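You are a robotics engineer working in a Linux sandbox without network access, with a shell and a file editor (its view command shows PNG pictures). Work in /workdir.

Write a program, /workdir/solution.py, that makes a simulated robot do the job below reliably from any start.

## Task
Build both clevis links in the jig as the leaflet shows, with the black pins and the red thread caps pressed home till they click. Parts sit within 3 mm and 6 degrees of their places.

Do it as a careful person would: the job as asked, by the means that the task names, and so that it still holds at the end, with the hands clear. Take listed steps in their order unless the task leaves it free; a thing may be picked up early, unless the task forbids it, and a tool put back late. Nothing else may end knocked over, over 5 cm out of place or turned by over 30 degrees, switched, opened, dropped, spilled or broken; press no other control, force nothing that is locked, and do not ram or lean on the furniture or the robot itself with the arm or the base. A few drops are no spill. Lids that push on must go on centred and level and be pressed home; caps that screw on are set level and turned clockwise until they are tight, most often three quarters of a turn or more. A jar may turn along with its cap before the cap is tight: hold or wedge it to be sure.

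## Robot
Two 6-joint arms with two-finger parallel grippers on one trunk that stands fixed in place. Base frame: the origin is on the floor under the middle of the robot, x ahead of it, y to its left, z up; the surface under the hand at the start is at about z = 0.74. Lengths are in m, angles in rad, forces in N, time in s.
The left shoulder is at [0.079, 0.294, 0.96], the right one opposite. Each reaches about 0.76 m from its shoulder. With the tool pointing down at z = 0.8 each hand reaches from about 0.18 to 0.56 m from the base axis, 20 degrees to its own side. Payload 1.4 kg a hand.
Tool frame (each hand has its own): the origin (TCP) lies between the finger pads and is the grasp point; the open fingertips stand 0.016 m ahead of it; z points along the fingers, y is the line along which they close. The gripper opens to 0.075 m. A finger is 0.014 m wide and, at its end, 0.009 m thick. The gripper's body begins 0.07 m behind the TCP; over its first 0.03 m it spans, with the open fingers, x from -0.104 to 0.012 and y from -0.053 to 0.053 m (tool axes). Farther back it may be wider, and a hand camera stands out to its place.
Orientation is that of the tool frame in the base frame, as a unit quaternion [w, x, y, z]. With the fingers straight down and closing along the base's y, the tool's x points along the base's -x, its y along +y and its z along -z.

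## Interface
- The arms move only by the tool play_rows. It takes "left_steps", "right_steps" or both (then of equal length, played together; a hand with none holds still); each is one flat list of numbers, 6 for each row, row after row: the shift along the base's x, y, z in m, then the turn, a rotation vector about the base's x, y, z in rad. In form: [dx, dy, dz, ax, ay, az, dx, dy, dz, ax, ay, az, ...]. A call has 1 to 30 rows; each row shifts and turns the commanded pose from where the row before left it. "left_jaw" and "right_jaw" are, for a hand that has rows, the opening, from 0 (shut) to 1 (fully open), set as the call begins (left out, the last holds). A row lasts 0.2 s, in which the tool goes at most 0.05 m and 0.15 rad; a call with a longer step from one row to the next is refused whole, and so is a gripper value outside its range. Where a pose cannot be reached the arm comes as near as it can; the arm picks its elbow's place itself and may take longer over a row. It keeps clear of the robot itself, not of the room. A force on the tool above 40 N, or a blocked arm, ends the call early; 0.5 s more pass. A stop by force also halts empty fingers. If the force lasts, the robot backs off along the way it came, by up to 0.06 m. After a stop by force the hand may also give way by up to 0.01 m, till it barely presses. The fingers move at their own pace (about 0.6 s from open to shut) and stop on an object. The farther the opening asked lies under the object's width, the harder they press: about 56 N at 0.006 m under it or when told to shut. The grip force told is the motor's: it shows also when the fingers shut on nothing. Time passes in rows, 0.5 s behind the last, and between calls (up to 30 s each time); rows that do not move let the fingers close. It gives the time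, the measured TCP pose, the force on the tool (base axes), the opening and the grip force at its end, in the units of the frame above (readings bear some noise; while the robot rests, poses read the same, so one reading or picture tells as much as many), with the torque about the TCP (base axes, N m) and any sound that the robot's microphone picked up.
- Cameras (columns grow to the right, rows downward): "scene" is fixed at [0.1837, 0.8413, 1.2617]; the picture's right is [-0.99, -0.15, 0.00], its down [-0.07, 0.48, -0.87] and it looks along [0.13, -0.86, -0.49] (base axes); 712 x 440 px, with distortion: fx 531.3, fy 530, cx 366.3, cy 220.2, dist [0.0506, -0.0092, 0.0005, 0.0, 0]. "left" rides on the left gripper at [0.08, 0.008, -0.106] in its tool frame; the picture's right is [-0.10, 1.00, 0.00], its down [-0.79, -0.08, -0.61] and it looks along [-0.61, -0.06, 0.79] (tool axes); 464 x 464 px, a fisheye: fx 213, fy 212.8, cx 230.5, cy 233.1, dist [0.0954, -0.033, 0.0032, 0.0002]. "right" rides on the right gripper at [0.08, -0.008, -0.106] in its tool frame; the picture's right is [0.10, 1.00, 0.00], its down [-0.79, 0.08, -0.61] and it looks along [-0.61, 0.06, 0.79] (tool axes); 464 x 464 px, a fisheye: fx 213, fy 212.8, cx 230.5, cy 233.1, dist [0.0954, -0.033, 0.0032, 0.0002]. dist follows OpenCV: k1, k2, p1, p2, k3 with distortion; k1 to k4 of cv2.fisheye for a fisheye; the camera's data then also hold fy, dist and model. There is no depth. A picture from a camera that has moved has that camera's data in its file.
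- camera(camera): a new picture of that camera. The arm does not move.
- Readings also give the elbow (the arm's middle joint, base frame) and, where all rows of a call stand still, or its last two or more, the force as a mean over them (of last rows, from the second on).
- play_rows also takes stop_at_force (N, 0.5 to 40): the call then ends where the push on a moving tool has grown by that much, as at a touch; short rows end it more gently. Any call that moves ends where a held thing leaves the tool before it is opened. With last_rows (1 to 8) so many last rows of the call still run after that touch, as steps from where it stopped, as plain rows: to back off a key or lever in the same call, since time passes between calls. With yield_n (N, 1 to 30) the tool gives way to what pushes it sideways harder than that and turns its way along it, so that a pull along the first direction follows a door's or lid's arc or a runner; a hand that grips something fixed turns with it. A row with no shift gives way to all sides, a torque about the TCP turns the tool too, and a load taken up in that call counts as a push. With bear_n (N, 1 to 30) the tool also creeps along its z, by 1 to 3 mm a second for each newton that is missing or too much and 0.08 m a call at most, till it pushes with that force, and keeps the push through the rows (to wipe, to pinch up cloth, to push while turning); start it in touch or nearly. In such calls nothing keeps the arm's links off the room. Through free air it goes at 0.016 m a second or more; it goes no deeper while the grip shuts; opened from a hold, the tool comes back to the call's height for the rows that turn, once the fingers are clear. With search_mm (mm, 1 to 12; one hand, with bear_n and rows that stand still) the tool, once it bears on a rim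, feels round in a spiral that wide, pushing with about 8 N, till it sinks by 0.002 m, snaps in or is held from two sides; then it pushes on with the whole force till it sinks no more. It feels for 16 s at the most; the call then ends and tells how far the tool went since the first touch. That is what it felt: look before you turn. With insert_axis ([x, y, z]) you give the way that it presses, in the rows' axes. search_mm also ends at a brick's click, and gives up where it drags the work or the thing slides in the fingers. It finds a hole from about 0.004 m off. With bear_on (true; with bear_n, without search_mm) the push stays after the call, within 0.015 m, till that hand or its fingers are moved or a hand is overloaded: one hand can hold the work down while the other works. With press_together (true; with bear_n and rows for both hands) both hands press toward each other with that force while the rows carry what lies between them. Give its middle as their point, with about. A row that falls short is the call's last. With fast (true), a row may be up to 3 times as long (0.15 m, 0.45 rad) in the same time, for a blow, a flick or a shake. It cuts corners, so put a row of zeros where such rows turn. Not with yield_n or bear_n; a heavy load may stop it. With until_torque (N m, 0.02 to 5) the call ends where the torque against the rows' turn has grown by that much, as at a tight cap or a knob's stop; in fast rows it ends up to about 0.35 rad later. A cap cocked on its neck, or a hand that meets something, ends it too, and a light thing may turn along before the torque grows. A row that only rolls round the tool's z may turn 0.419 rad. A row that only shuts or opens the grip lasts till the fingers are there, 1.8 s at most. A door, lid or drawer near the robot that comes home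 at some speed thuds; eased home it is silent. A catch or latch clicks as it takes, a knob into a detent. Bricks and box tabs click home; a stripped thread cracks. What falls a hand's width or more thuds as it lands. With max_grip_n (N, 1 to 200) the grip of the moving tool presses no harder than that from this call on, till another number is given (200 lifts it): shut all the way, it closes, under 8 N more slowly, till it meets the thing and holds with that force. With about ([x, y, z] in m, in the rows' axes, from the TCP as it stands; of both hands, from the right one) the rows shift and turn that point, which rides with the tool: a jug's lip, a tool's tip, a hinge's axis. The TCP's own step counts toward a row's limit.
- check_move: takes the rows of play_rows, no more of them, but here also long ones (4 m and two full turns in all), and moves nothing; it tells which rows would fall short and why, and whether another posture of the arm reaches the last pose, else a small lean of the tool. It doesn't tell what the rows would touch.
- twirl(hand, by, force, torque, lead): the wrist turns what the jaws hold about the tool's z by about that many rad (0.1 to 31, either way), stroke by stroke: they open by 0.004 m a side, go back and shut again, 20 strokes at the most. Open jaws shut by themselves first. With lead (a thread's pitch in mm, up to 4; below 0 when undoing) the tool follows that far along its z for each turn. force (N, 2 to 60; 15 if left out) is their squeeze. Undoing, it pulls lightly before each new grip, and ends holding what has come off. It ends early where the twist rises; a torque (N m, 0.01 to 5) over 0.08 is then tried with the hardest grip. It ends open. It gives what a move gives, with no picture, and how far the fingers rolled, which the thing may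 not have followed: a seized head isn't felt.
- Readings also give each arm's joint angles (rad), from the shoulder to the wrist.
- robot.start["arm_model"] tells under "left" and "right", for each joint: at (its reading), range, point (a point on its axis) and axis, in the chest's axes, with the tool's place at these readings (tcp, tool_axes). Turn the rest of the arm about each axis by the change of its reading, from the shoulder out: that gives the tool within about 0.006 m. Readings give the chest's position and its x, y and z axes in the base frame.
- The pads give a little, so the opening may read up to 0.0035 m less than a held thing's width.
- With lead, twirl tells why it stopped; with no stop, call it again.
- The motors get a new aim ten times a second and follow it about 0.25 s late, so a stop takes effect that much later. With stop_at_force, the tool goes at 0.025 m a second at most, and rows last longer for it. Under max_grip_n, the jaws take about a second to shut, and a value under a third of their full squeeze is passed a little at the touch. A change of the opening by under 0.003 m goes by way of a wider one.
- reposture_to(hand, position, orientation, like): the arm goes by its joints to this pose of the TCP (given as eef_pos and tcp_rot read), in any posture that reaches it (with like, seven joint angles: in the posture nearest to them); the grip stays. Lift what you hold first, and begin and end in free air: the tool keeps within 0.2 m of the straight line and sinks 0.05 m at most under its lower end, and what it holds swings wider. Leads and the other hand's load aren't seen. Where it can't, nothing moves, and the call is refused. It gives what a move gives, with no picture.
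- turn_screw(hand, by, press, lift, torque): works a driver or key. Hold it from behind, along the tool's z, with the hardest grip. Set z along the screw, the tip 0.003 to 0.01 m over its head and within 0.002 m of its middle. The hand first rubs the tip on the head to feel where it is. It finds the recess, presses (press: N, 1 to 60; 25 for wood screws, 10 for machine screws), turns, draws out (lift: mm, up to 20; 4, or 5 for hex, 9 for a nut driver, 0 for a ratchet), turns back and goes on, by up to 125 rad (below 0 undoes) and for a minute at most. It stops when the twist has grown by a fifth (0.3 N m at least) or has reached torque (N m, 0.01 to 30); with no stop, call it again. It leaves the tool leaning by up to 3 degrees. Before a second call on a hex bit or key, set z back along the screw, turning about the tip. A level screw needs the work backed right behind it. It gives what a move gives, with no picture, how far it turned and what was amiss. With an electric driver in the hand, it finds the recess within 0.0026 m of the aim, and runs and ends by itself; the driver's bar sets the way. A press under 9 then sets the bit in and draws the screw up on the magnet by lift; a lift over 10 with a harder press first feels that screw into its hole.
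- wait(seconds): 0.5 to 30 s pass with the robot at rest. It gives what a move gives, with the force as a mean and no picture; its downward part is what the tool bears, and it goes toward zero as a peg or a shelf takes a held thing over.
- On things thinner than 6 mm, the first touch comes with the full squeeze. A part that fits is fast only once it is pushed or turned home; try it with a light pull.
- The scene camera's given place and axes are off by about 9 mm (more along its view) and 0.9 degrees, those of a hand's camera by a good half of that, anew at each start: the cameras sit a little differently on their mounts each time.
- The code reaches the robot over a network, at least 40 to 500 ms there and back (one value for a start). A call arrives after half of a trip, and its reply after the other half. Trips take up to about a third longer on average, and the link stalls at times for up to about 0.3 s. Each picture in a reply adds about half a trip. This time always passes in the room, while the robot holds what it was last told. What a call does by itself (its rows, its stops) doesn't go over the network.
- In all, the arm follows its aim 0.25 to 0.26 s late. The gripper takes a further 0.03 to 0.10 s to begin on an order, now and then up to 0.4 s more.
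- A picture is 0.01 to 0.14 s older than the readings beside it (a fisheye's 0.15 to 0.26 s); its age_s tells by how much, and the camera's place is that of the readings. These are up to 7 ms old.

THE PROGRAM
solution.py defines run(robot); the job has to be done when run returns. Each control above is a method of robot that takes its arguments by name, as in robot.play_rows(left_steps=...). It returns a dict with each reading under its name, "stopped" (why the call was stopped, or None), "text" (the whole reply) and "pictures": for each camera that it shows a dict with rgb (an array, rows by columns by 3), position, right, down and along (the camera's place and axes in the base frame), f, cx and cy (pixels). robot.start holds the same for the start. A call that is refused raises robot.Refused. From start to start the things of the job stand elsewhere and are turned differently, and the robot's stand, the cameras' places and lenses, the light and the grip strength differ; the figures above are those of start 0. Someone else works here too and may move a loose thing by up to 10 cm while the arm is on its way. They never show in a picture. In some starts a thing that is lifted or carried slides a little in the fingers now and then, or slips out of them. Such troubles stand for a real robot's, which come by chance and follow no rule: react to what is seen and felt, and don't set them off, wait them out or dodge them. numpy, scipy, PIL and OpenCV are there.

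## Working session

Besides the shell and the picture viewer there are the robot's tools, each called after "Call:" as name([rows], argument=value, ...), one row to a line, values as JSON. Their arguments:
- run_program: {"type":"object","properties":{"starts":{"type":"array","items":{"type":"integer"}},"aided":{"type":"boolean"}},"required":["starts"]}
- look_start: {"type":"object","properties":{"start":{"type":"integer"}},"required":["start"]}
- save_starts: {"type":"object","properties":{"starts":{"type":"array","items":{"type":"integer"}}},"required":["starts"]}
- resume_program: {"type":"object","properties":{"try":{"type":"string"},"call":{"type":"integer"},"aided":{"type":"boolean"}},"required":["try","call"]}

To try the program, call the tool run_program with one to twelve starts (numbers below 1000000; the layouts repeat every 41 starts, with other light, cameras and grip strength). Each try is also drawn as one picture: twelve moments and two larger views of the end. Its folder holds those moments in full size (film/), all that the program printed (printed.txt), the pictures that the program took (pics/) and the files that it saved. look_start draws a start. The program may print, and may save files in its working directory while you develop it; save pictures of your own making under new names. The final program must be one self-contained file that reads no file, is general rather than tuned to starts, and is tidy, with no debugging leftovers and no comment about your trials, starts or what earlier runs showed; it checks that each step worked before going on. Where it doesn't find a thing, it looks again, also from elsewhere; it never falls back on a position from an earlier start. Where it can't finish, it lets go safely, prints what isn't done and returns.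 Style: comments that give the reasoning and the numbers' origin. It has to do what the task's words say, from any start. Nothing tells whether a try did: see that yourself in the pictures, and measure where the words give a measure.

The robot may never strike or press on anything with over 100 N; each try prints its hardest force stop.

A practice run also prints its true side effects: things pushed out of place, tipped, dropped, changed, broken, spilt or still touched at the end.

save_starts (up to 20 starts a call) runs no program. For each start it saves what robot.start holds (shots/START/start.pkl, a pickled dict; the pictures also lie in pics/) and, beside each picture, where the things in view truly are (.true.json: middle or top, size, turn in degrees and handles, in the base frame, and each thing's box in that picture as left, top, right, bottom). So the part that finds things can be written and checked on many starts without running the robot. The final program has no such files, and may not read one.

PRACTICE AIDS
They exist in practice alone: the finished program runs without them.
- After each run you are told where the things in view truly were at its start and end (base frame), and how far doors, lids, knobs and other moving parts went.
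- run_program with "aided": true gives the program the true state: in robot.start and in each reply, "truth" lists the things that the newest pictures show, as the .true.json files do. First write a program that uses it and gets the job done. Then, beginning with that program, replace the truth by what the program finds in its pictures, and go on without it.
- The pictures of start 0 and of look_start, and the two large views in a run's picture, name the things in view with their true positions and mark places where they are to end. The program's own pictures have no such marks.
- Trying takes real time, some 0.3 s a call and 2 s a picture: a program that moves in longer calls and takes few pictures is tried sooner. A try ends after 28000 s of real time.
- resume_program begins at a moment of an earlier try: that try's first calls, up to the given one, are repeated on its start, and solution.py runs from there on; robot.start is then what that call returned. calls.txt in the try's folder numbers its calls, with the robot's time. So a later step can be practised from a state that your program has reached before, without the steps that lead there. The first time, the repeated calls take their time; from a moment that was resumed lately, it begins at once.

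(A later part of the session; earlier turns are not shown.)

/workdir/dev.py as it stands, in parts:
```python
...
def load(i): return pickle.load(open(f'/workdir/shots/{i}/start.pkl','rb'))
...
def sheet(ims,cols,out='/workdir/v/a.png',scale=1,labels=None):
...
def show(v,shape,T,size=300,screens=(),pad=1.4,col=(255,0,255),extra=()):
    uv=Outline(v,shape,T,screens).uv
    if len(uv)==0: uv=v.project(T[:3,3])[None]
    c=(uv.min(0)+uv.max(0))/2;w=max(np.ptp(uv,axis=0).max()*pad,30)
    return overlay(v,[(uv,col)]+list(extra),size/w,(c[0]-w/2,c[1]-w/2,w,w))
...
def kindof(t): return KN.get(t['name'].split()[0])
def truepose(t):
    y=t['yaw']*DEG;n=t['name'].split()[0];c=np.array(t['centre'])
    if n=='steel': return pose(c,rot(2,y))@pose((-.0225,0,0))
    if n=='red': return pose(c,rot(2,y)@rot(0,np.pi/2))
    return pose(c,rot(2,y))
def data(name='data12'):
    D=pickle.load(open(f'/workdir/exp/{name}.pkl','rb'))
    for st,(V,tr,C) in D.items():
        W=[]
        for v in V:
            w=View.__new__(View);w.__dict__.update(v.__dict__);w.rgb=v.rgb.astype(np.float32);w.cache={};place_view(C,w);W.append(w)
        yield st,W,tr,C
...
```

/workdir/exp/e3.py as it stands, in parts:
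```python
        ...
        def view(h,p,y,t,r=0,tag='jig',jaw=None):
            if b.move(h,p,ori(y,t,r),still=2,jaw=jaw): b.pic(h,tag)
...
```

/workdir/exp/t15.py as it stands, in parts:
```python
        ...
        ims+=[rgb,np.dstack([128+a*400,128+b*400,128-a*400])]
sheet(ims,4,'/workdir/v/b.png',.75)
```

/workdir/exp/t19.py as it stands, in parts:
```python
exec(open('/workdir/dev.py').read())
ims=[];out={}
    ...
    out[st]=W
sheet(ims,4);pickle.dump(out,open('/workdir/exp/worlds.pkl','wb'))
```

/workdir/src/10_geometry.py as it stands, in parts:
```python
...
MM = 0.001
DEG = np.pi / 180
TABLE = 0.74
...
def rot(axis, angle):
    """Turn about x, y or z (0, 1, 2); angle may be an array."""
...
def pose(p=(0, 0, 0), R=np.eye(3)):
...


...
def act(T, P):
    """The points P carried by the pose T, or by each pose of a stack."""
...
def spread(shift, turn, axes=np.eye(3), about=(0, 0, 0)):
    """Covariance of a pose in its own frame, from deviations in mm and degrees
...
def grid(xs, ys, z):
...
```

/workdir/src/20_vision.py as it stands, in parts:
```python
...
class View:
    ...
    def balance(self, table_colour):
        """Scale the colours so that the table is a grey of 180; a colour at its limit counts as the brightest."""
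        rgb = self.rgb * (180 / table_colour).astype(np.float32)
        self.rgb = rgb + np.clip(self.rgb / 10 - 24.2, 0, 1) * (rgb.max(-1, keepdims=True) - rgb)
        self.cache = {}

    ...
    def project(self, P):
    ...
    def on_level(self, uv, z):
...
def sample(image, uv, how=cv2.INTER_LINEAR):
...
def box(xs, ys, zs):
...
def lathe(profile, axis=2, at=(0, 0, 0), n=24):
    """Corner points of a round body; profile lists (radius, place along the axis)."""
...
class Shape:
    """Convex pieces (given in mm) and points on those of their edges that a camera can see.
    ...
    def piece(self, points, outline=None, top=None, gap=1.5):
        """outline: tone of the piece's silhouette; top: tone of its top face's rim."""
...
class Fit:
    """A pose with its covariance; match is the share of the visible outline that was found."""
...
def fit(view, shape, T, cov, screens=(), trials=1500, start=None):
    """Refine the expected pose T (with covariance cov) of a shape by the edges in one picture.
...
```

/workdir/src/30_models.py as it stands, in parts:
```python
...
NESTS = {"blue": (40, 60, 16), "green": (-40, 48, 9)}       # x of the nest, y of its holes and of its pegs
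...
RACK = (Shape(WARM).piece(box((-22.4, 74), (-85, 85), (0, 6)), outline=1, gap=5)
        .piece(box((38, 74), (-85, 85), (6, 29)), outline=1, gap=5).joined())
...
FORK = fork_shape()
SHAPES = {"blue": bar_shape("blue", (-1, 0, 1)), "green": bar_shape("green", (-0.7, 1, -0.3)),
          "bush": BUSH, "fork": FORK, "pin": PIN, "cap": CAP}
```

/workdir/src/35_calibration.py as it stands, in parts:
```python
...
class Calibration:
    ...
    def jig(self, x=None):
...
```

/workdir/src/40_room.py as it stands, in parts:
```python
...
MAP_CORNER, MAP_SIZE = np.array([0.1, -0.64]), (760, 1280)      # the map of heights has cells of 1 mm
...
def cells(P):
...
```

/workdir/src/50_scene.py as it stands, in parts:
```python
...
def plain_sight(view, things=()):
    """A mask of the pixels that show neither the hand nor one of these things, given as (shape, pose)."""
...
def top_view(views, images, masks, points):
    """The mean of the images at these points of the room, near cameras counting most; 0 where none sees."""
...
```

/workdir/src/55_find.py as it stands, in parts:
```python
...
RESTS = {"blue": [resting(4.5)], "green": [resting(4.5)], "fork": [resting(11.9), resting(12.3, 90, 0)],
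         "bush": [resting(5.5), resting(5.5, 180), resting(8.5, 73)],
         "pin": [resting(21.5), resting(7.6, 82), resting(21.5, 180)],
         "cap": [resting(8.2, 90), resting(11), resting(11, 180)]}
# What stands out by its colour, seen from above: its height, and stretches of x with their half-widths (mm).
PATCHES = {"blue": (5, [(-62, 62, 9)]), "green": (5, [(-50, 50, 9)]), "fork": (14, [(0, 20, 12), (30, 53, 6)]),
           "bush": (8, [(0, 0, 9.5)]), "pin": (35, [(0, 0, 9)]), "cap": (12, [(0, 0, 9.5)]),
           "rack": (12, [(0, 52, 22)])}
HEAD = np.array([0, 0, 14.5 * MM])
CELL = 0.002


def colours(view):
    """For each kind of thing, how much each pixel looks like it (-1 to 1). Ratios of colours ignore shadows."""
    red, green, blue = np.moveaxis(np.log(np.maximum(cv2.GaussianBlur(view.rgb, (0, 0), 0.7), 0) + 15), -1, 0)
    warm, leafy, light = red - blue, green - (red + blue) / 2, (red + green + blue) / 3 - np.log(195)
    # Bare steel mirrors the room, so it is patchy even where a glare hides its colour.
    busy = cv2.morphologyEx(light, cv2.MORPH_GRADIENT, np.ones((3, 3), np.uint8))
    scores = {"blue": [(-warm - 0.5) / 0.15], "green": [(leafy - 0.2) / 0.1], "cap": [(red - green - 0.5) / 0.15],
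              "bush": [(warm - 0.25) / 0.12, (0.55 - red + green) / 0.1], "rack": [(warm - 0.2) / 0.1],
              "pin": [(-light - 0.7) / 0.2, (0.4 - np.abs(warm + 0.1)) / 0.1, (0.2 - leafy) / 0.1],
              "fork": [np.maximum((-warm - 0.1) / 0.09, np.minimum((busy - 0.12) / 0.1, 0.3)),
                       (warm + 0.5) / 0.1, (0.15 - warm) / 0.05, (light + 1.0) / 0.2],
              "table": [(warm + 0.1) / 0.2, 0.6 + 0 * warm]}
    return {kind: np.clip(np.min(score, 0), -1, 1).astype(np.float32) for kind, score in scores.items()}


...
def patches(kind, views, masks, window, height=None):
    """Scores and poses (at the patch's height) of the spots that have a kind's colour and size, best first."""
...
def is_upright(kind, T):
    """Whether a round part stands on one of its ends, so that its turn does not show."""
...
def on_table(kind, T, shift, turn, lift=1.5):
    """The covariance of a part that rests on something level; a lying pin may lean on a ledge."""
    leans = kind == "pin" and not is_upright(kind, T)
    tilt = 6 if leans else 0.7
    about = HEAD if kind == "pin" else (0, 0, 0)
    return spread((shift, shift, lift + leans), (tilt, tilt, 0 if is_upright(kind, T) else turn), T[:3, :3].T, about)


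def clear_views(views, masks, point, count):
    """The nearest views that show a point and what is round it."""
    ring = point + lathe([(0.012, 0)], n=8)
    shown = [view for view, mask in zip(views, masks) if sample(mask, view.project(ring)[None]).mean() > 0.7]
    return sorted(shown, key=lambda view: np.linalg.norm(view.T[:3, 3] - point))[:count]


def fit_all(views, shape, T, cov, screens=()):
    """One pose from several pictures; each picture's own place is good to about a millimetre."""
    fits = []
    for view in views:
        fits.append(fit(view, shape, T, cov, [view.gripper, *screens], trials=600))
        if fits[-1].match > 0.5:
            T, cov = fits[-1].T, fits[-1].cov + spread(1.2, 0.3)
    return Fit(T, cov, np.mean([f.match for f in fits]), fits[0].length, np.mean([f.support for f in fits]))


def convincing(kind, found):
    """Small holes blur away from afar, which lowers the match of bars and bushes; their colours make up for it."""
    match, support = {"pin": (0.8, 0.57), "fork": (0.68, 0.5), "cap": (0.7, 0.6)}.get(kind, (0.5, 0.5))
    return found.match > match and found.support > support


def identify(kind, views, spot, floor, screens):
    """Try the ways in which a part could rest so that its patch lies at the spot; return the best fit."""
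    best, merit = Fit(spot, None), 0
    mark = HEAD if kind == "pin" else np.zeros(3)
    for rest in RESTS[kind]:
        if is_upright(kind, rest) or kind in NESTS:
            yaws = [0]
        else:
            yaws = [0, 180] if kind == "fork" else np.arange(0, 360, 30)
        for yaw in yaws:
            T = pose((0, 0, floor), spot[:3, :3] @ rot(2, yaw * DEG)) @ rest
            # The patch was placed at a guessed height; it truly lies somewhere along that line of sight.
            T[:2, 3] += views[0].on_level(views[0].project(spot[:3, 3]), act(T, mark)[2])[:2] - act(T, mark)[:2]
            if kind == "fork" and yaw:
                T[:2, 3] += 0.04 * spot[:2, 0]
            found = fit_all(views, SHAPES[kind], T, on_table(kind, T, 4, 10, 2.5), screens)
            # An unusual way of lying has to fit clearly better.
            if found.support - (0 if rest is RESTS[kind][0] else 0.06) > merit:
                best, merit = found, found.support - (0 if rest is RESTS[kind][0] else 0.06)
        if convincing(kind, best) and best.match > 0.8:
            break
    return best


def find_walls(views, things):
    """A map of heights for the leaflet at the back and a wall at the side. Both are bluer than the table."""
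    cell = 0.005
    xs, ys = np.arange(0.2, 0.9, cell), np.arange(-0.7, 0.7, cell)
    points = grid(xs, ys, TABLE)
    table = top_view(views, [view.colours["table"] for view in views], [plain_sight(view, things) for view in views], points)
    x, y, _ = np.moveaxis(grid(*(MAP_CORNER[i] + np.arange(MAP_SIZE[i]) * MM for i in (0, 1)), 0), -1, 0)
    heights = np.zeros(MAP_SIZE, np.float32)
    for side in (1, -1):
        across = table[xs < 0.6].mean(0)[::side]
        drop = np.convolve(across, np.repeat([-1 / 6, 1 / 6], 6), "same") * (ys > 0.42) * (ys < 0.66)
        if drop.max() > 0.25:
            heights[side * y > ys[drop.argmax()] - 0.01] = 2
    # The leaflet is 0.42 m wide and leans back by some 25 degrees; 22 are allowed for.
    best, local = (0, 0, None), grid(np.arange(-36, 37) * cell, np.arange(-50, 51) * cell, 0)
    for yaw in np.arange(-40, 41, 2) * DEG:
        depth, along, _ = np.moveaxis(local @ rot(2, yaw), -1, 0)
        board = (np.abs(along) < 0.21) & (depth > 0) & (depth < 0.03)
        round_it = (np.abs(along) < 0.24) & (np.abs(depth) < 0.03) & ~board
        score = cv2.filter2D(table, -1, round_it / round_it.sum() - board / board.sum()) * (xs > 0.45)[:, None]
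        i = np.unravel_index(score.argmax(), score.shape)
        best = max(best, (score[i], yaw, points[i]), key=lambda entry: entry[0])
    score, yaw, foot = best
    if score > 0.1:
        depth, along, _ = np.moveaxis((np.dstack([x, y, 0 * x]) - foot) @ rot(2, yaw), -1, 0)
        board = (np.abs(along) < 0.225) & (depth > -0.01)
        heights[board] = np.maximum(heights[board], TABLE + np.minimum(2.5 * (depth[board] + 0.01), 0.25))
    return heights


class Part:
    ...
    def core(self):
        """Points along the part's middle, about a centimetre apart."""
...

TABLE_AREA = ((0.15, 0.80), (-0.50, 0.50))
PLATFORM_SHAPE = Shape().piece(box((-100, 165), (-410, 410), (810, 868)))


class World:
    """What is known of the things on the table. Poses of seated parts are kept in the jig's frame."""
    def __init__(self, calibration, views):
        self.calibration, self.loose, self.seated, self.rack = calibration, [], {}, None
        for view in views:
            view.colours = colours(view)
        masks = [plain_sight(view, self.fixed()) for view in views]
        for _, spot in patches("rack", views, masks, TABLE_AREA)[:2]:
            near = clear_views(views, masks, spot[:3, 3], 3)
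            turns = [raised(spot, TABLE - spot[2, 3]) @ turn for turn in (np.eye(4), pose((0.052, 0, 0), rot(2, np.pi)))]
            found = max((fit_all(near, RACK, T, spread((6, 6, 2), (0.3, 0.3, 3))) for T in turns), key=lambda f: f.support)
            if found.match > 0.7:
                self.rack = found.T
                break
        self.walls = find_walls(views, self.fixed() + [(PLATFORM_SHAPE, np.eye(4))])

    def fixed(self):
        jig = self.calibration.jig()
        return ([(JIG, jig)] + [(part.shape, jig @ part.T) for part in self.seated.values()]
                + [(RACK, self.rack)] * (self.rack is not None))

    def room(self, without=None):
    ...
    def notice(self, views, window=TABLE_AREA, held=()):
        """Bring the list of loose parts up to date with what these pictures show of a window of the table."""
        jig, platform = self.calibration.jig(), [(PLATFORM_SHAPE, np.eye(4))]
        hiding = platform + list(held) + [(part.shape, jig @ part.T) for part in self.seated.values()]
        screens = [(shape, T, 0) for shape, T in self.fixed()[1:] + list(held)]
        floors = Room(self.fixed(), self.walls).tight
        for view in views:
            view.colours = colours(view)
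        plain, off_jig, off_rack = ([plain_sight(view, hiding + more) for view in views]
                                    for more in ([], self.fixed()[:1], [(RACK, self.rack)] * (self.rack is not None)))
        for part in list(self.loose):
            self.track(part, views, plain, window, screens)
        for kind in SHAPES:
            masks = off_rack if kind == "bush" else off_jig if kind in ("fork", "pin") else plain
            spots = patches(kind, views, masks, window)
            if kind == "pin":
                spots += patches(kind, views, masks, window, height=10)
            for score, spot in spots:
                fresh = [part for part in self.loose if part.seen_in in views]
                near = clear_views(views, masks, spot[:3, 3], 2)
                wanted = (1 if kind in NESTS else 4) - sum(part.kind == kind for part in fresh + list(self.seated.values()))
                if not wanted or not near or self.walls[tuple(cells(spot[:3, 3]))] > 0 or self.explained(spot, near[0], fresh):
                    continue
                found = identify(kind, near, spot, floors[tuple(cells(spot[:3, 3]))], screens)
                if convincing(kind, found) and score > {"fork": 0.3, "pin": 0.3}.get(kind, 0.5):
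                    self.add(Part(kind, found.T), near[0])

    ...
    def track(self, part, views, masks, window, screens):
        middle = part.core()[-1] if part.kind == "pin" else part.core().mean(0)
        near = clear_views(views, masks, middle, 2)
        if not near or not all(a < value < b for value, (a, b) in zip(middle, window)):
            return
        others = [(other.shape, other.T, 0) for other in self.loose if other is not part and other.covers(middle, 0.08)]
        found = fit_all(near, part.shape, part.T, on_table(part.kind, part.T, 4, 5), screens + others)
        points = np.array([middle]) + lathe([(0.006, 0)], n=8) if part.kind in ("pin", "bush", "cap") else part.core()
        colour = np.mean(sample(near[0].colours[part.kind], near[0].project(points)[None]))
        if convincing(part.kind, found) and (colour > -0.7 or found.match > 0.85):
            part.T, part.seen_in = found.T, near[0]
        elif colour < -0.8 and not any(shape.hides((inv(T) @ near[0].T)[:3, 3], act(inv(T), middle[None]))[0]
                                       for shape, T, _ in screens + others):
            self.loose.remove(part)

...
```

View /workdir/v/a.png

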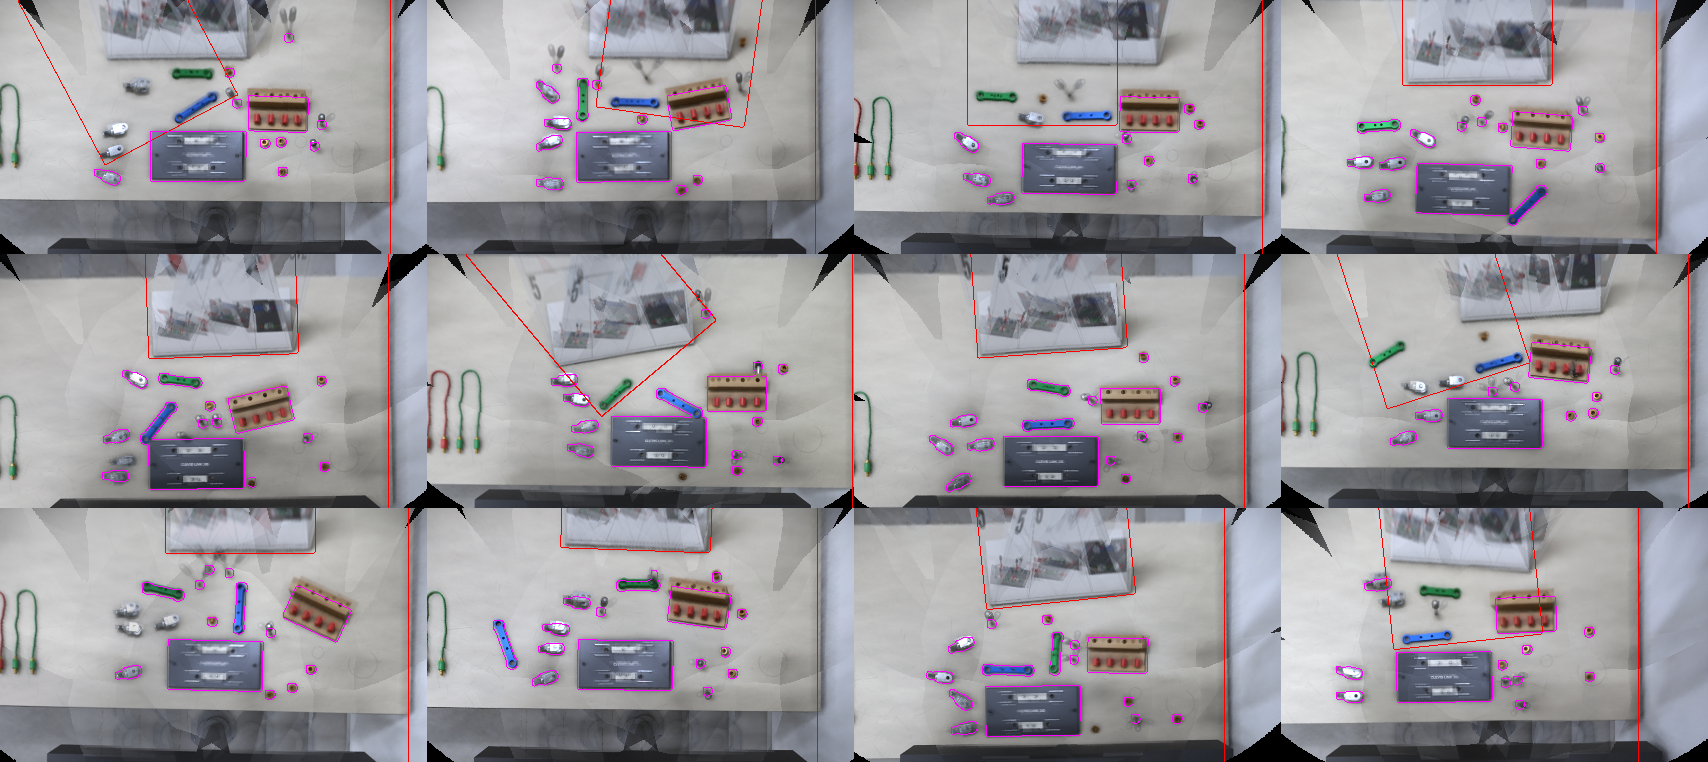

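```bash
cd /workdir; python3 - <<'E'
s=open('/workdir/src/55_find.py').read()
a=s.index('def find_walls');b=s.index('    x, y, _ = np.moveaxis(grid(*(MAP_CORNER')
s=s[:a]+'''def find_walls(table):
    """A map of heights for the leaflet at the back and a wall at the side, from the map of how much the
    table's colour shows; both are bluer than it."""
    cell, (xs, ys) = 0.005, TABLE_AXES
    points = grid(xs, ys, TABLE)
'''+s[b:]
s=s.replace('across = table[xs < 0.6].mean(0)','across = table[(xs > 0.3) & (xs < 0.6)].mean(0)')
s=s.replace('''(depth > 0) & (depth < 0.03)
        round_it = (np.abs(along) < 0.24) & (np.abs(depth) < 0.03) & ~board''','''(depth > 0) & (depth < 0.06)
        round_it = (np.abs(along) < 0.24) & (np.abs(depth) < 0.06) & ~board''')
s=s.replace('''PLATFORM_SHAPE = Shape().piece(box((-100, 165), (-410, 410), (810, 868)))
''','').replace('TABLE_AREA = ((0.15, 0.80), (-0.50, 0.50))\n','').replace('CELL = 0.002\n','''CELL = 0.002
TABLE_AREA = ((0.168, 0.80), (-0.50, 0.50))
TABLE_AXES = np.arange(0.17, 0.95, 0.005), np.arange(-0.7, 0.7, 0.005)
''')
s=s.replace('''        self.walls = find_walls(views, self.fixed() + [(PLATFORM_SHAPE, np.eye(4))])
''','''        masks = [plain_sight(view, self.fixed()) for view in views]
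        table = top_view(views, [view.colours["table"] for view in views], masks, grid(*TABLE_AXES, TABLE))
        # A median over 55 mm wipes the loose parts out of this map.
        self.table = cv2.medianBlur(np.uint8(128 + 127 * table), 11) / 127 - 1
        self.walls = find_walls(self.table)
''')
s=s.replace('''        jig, platform = self.calibration.jig(), [(PLATFORM_SHAPE, np.eye(4))]
        hiding = platform + list(held) + [''','''        jig = self.calibration.jig()
        hiding = list(held) + [''')
s=s.replace('"table": [(warm + 0.1) / 0.2, 0.6 + 0 * warm]','"table": [np.clip((warm + 0.08) / 0.2, -0.6, 0.6)]')
open('/workdir/src/55_find.py','w').write(s)
E
cat > exp/t20.py <<'E'
exec(open('/workdir/dev.py').read())
ims=[];T2=[]
for st,V,tr,C in data():
    W=World(C,V);t=(W.table*200+128);t=np.dstack([t]*3);e=cv2.resize((W.walls>0).astype(np.uint8),(256,152));t[:138,12:268][cv2.Canny(e[14:]*255,50,100)>0]=(255,0,0);T2.append(t[::-1,::-1])
    if st in(11,19,28):
        M=[plain_sight(v,W.fixed()[:1]) for v in V];sp=patches('fork',V,M,TABLE_AREA);print(st,[(round(float(s),2),p[:2,3].round(2).tolist()) for s,p in sp[:8]])
        for t in tr:
            if kindof(t)=='fork':
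                T=truepose(t);vs=clear_views(V,M,T[:3,3],2)
                for v in vs:
                    f=fit(v,FORK,T,on_table('fork',T,10,3),[v.gripper],5000);im=show(v,FORK,f.T,160,[v.gripper],1.6);cv2.putText(im,f'{f.match:.2f} {f.support:.2f}',(3,150),0,.45,(255,0,0));ims.append(im)
sheet(ims,8);sheet(T2,4,'/workdir/v/b.png')
E
python3 exp/t20.py; python3 -c "
import cv2,numpy as np
a,b=cv2.imread('/workdir/v/a.png'),cv2.imread('/workdir/v/b.png');b=cv2.copyMakeBorder(b,0,0,0,a.shape[1]-b.shape[1],0);cv2.imwrite('/workdir/v/a.png',np.vstack([a,b]))"
```

```text
11 [(0.52, [0.32, 0.27]), (0.5, [0.19, 0.27]), (0.47, [0.24, 0.25]), (0.46, [0.31, 0.31]), (0.45, [0.2, 0.32]), (0.41, [0.24, 0.29]), (0.38, [0.46, 0.2]), (0.37, [0.5, 0.26])]
19 [(0.49, [0.37, 0.23]), (0.46, [0.36, 0.27]), (0.45, [0.5, 0.17]), (0.44, [0.49, 0.28]), (0.4, [0.47, 0.24]), (0.4, [0.47, 0.22]), (0.4, [0.49, 0.12]), (0.39, [0.62, 0.21])]
28 [(0.64, [0.36, 0.41]), (0.62, [0.3, 0.41]), (0.61, [0.37, 0.44]), (0.6, [0.3, 0.44]), (0.46, [0.59, 0.28]), (0.44, [0.56, 0.33]), (0.42, [0.64, 0.33]), (0.38, [0.62, 0.37])]
```

View /workdir/v/a.png

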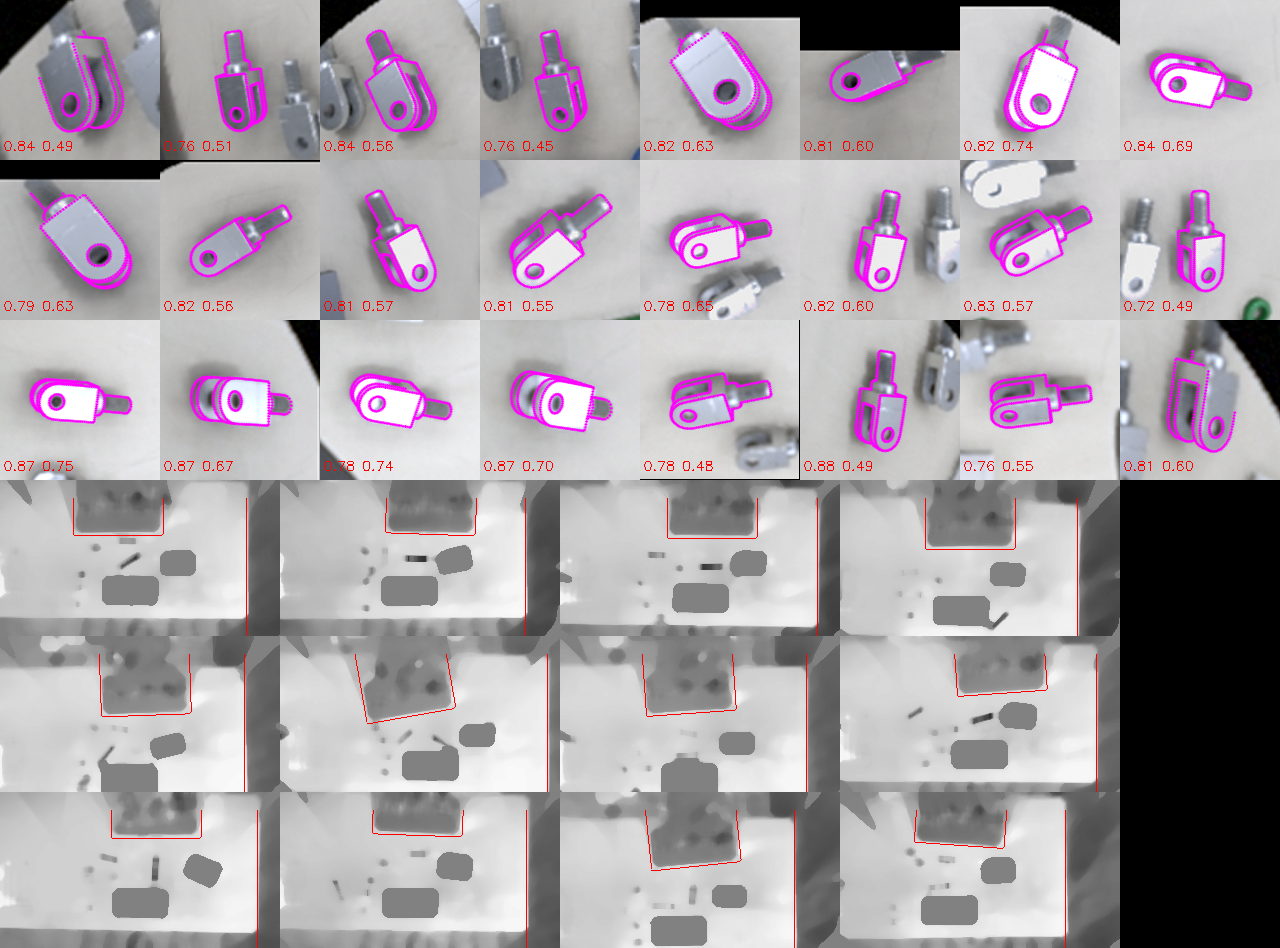

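```bash
cd /workdir; python3 - <<'E'
s=open('/workdir/src/55_find.py').read()
s=s.replace('(14, [(0, 20, 12), (30, 53, 6)])','(14, [(-20, 0, 12), (10, 33, 6)])')
s=s.replace('HEAD = np.array([0, 0, 14.5 * MM])','PATCH_MIDDLE = {"pin": (0, 0, 14.5 * MM), "fork": (20 * MM, 0, 0)}      # elsewhere it is the origin')
s=s.replace('''    about = HEAD if kind == "pin" else (0, 0, 0)
    return spread((shift, shift, lift + leans), (tilt, tilt, 0 if is_upright(kind, T) else turn), T[:3, :3].T, about)''','''    return spread((shift, shift, lift + leans), (tilt, tilt, 0 if is_upright(kind, T) else turn), T[:3, :3].T,
                  PATCH_MIDDLE.get(kind, (0, 0, 0)))''')
s=s.replace('''    mark = HEAD if kind == "pin" else np.zeros(3)
''','''    mark = PATCH_MIDDLE.get(kind, (0, 0, 0))
''').replace('''            if kind == "fork" and yaw:
                T[:2, 3] += 0.04 * spot[:2, 0]
            found = fit_all(views, SHAPES[kind], T, on_table(kind, T, 4, 10, 2.5), screens)''','''            shift, trials = (6, 4000) if kind == "fork" else (4, 600)
            found = fit_all(views, SHAPES[kind], T, on_table(kind, T, shift, 10, 2.5), screens, trials)''')
s=s.replace('def fit_all(views, shape, T, cov, screens=()):','def fit_all(views, shape, T, cov, screens=(), trials=600):').replace('*screens], trials=600))','*screens], trials))')
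s=s.replace('''        if fits[-1].match > 0.5:
            T, cov = fits[-1].T, fits[-1].cov + spread(1.2, 0.3)''','''        if fits[-1].match < 0.45:
            break
        T, cov, trials = fits[-1].T, fits[-1].cov + spread(1.2, 0.3), 400''')
s=s.replace('"fork": (0.68, 0.5)','"fork": (0.7, 0.44)')
s=s.replace('''    ring = point + lathe([(0.012, 0)], n=8)
    shown = [view for view, mask in zip(views, masks) if sample(mask, view.project(ring)[None]).mean() > 0.7]
    return sorted(shown, key=lambda view: np.linalg.norm(view.T[:3, 3] - point))[:count]''','''    rings = point + lathe([(0.012, 0), (0.028, 0)], n=8)
    ranked = []
    for view, mask in zip(views, masks):
        shown = sample(mask, view.project(rings)[None])[0]
        if shown[:8].mean() > 0.6:
            ranked.append((np.linalg.norm(view.T[:3, 3] - point) / shown.mean() ** 2, view))
    return [view for _, view in sorted(ranked, key=lambda entry: entry[0])[:count]]''')
s=s.replace('''        if convincing(kind, best) and best.match > 0.8:''','''        if convincing(kind, best) and (best.match > 0.8 or kind == "fork"):''')
s=s.replace('''        middle = part.core()[-1] if part.kind == "pin" else part.core().mean(0)
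''','''        middle = act(part.T, PATCH_MIDDLE.get(part.kind, (0, 0, 0)))
''')
open('/workdir/src/55_find.py','w').write(s)
E
python3 exp/t19.py; sed -i 's/np.maximum((-warm - 0.1) \/ 0.09, np.minimum((busy - 0.12) \/ 0.1, 0.3))/(-warm - 0.1) \/ 0.09/' src/55_find.py;  python3 exp/t19.py | awk '{print $1,$2,$3,$7}' | tr '\n' ';'
```

```text
3 3.8 15.0 blue:* green:* bush:**** fork:*** pin:**?* cap:***?
4 3.0 15.5 blue:* green:* bush:*** fork:*** pin:?*** cap:**?*
7 3.0 11.2 blue:* green:* bush:**** fork:**** pin:***? cap:*?**
8 2.9 12.7 blue:* green:* bush:**** fork:**** pin:*?** cap:*?**
11 3.1 10.1 blue:* green:* bush:**** fork:**** pin:?*** cap:**?*
12 2.8 10.5 blue:* green:* bush:**** fork:**** pin:?***(91) cap:*?**
14 3.1 12.8 blue:* green:* bush:**** fork:**** pin:?*** cap:?***
16 2.8 16.0 blue:* green:* bush:**** fork:*** pin:?** cap:***?
19 2.8 13.2 blue:* green:* bush:**** fork:* pin:*?** cap:*?**
20 2.7 10.9 blue:* green:* bush:**** fork:**** pin:*?**(86) cap:*?**
27 3.2 10.6 blue:* green:* bush:**** fork:**** pin:**?* cap:***?
28 2.9 10.0 blue:* green:* bush:**** fork:**** pin:*?** cap:?***
3 3.7 10.8 fork:****;4 3.1 11.4 fork:****;7 2.9 10.5 fork:****;8 2.8 11.9 fork:****;11 3.1 10.6 fork:****;12 2.7 9.9 fork:****;14 3.7 13.5 fork:****;16 3.7 15.5 fork:****;19 3.3 15.0 fork:**;20 3.1 12.6 fork:****;27 3.3 11.8 fork:****;28 3.5 13.9 fork:***;
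```

```bash
cd /workdir; python3 - <<'E'
s=open('/workdir/src/20_vision.py').read()
s=s.replace('''        """Scale the colours so that the table is a grey of 180; a colour at its limit counts as the brightest."""
        rgb = self.rgb * (180 / table_colour).astype(np.float32)
        self.rgb = rgb + np.clip(self.rgb / 10 - 24.2, 0, 1) * (rgb.max(-1, keepdims=True) - rgb)''','''        """Scale the colours so that the table is a grey of 180, also where its red runs into the limit of 255."""
        rgb, clipped = self.rgb * (180 / table_colour).astype(np.float32), np.clip(self.rgb / 10 - 24.2, 0, 1)
        self.rgb = rgb + clipped * (1 - clipped[..., 2:]) * (rgb.max(-1, keepdims=True) - rgb)''')
open('/workdir/src/20_vision.py','w').write(s)
s=open('/workdir/src/55_find.py').read()
s=s.replace('''    # Bare steel mirrors the room, so it is patchy even where a glare hides its colour.
    busy = cv2.morphologyEx(light, cv2.MORPH_GRADIENT, np.ones((3, 3), np.uint8))
''','').replace('''(-warm - 0.1) / 0.09,
                       (warm + 0.5) / 0.1, (0.15 - warm) / 0.05,''','(-warm - 0.1) / 0.09, (warm + 0.5) / 0.1,')
open('/workdir/src/55_find.py','w').write(s)
E
python3 exp/t17.py >/dev/null 2>&1;  python3 exp/t19.py | awk '{print $1,$6,$7,$8}' | tr '\n' ';'
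cat > exp/t21.py <<'E'
exec(open('/workdir/dev.py').read())
ims=[];WW=pickle.load(open('/workdir/exp/worlds.pkl','rb'))
for st,V,tr,C in data():
    W=WW[st]
    for v in V: v.colours=colours(v)
    for t in tr:
        k=kindof(t)
        if k and min([np.linalg.norm(p.core().mean(0)[:2]-t['centre'][:2]) for p in W.loose if p.kind==k]+[1])>.028:
            M=[plain_sight(v,W.fixed()[:1]) for v in V];c=np.array(t['centre']);win=((c[0]-.06,c[0]+.06),(c[1]-.06,c[1]+.06))
            for h in (None,10,16)[:3 if k=='pin' else 1]:
              for sc,sp in patches(k,V,M,win,h)[:2]:
                vs=clear_views(V,M,sp[:3,3],2);f=identify(k,vs,sp,W.room().tight[tuple(cells(sp[:3,3]))] if k=='pin' else TABLE,[(RACK,W.rack,0)]);print('\n',st,k,h,round(float(sc),2),round(f.match,2),round(f.support,2),(f.T[:3,3]-c)*1e3,end='')
                ims+=[show(v,SHAPES[k],f.T,160,[v.gripper],2.2) for v in vs]
sheet(ims,8)
E
python3 exp/t21.py
```

```text
3 bush:**** fork:**** pin:**?*;4 bush:*** fork:*** pin:?***;7 bush:**** fork:**** pin:***?;8 bush:**** fork:**** pin:*?**;11 bush:**** fork:**** pin:?***;12 bush:**** fork:**** pin:?***(91);14 bush:**** fork:**** pin:?***;16 bush:**** fork:**** pin:?**;19 bush:**** fork:*** pin:*?**;20 bush:**** fork:**** pin:*?**(86);27 bush:**** fork:**** pin:**?*;28 bush:**** fork:*** pin:?***;
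 4 fork None 0.84 0.68 0.56 [ -6.74 -22.53  -0.85]
 4 bush None 0.93 0.51 0.48 [-5.85  3.13 -0.56]
 16 pin None 0.39 0.65 0.46 [-17.32  11.06  -6.62]
 16 pin 10 0.55 0.65 0.46 [-18.02  11.23  -4.9 ]
 16 pin 16 0.59 0.64 0.46 [-17.91  11.1   -5.2 ]
 19 fork None 0.61 0.61 0.49 [  5.05 -30.82  -0.75]
 19 fork None 0.53 0.78 0.61 [-52.53 -40.27  -3.3 ]
 28 fork None 0.49 0.65 0.55 [  8.89 -21.29  -1.86]
 28 fork None 0.33 0.82 0.48 [-41.84 -66.    -2.48]
```

View /workdir/v/a.png

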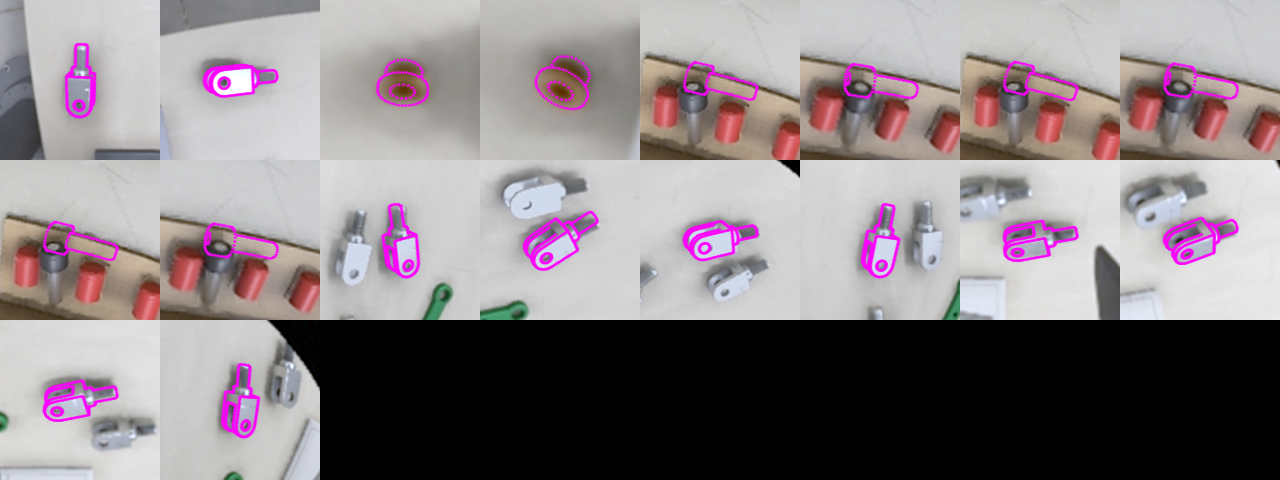

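```bash
cd /workdir; python3 - <<'E'
s=open('/workdir/src/55_find.py').read()
a=s.index('def convincing');b=s.index('def find_walls')
s=s[:a]+'''def convincing(kind, found, colour):
    """colour, match and support each run from 0 to 1; the limits lie between the sums of parts and of clutter."""
    return colour + found.match + found.support > {"pin": 1.9, "fork": 1.6, "cap": 1.9}.get(kind, 1.7)


def identify(kind, views, spot, floors, screens):
    """Try the ways in which a part could rest so that its patch lies at the spot; return the best fit."""
    best, merit = Fit(spot, None), 0
    mark = PATCH_MIDDLE.get(kind, (0, 0, 0))
    shift, trials = (6, 4000) if kind == "fork" else (4, 500)
    for rest in RESTS[kind]:
        even = is_upright(kind, rest) or kind in NESTS
        for floor, yaw in product(floors, [0] if even else [0, 180] if kind == "fork" else range(0, 360, 30)):
            T = pose((0, 0, floor), spot[:3, :3] @ rot(2, yaw * DEG)) @ rest
            # The patch was placed at a guessed height; it truly lies somewhere along that line of sight.
            T[:2, 3] += views[0].on_level(views[0].project(spot[:3, 3]), act(T, mark)[2])[:2] - act(T, mark)[:2]
            found = fit_all(views, SHAPES[kind], T, on_table(kind, T, shift, 10, 2.5), screens, trials)
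            # An unusual way of lying has to fit clearly better.
            worth = found.match + found.support - (0 if rest is RESTS[kind][0] else 0.15)
            if worth > merit:
                best, merit = found, worth
        if merit > (1.1 if kind == "fork" else 1.5):
            break
    return best


'''+s[b:]
s=s.replace('''                found = identify(kind, near, spot, floors[tuple(cells(spot[:3, 3]))], screens)
                if convincing(kind, found) and score > {"fork": 0.3, "pin": 0.3}.get(kind, 0.5):''','''                under = np.unique(floors[tuple(cells(spot[:3, 3] + lathe([(0, 0), (0.012, 0)], n=8)).T)].round(3))
                found = identify(kind, near, spot, under[:2], screens)
                if convincing(kind, found, score):''')
s=s.replace('if convincing(part.kind, found) and (colour > -0.7 or found.match > 0.85):','if convincing(part.kind, found, 0.5 + 0.35 * colour):')
open('/workdir/src/55_find.py','w').write(s)
s=open('/workdir/src/10_geometry.py').read()
s="from itertools import product\n\n"+s
open('/workdir/src/10_geometry.py','w').write(s)
E
python3 exp/t19.py | tr '\n' ';' | sed 's/blue:. green:. //g'
```

```text
3 4.1 11.9 bush:**** fork:**** pin:**?* cap:***?;4 3.0 12.4 bush:**** fork:**** pin:?*** cap:**?*;7 3.2 11.1 bush:**** fork:**** pin:***? cap:*?**;8 2.8 12.4 bush:**** fork:**** pin:*?** cap:?***;11 3.0 11.0 bush:**** fork:**** pin:?*** cap:**?*;12 2.8 11.2 bush:**** fork:**** pin:?***(91) cap:*?**;14 3.0 11.0 bush:**** fork:**** pin:?*** cap:?***;16 2.7 13.6 bush:**** fork:**** pin:?** cap:***?;19 2.8 10.4 bush:**** fork:**** pin:*?** cap:*?**;20 3.0 11.4 bush:**** fork:**** pin:*?**(86) cap:*?**;27 2.8 9.9 bush:**** fork:**** pin:**?* cap:***?;28 2.8 10.3 bush:**** fork:**** pin:?*** cap:?***;
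```

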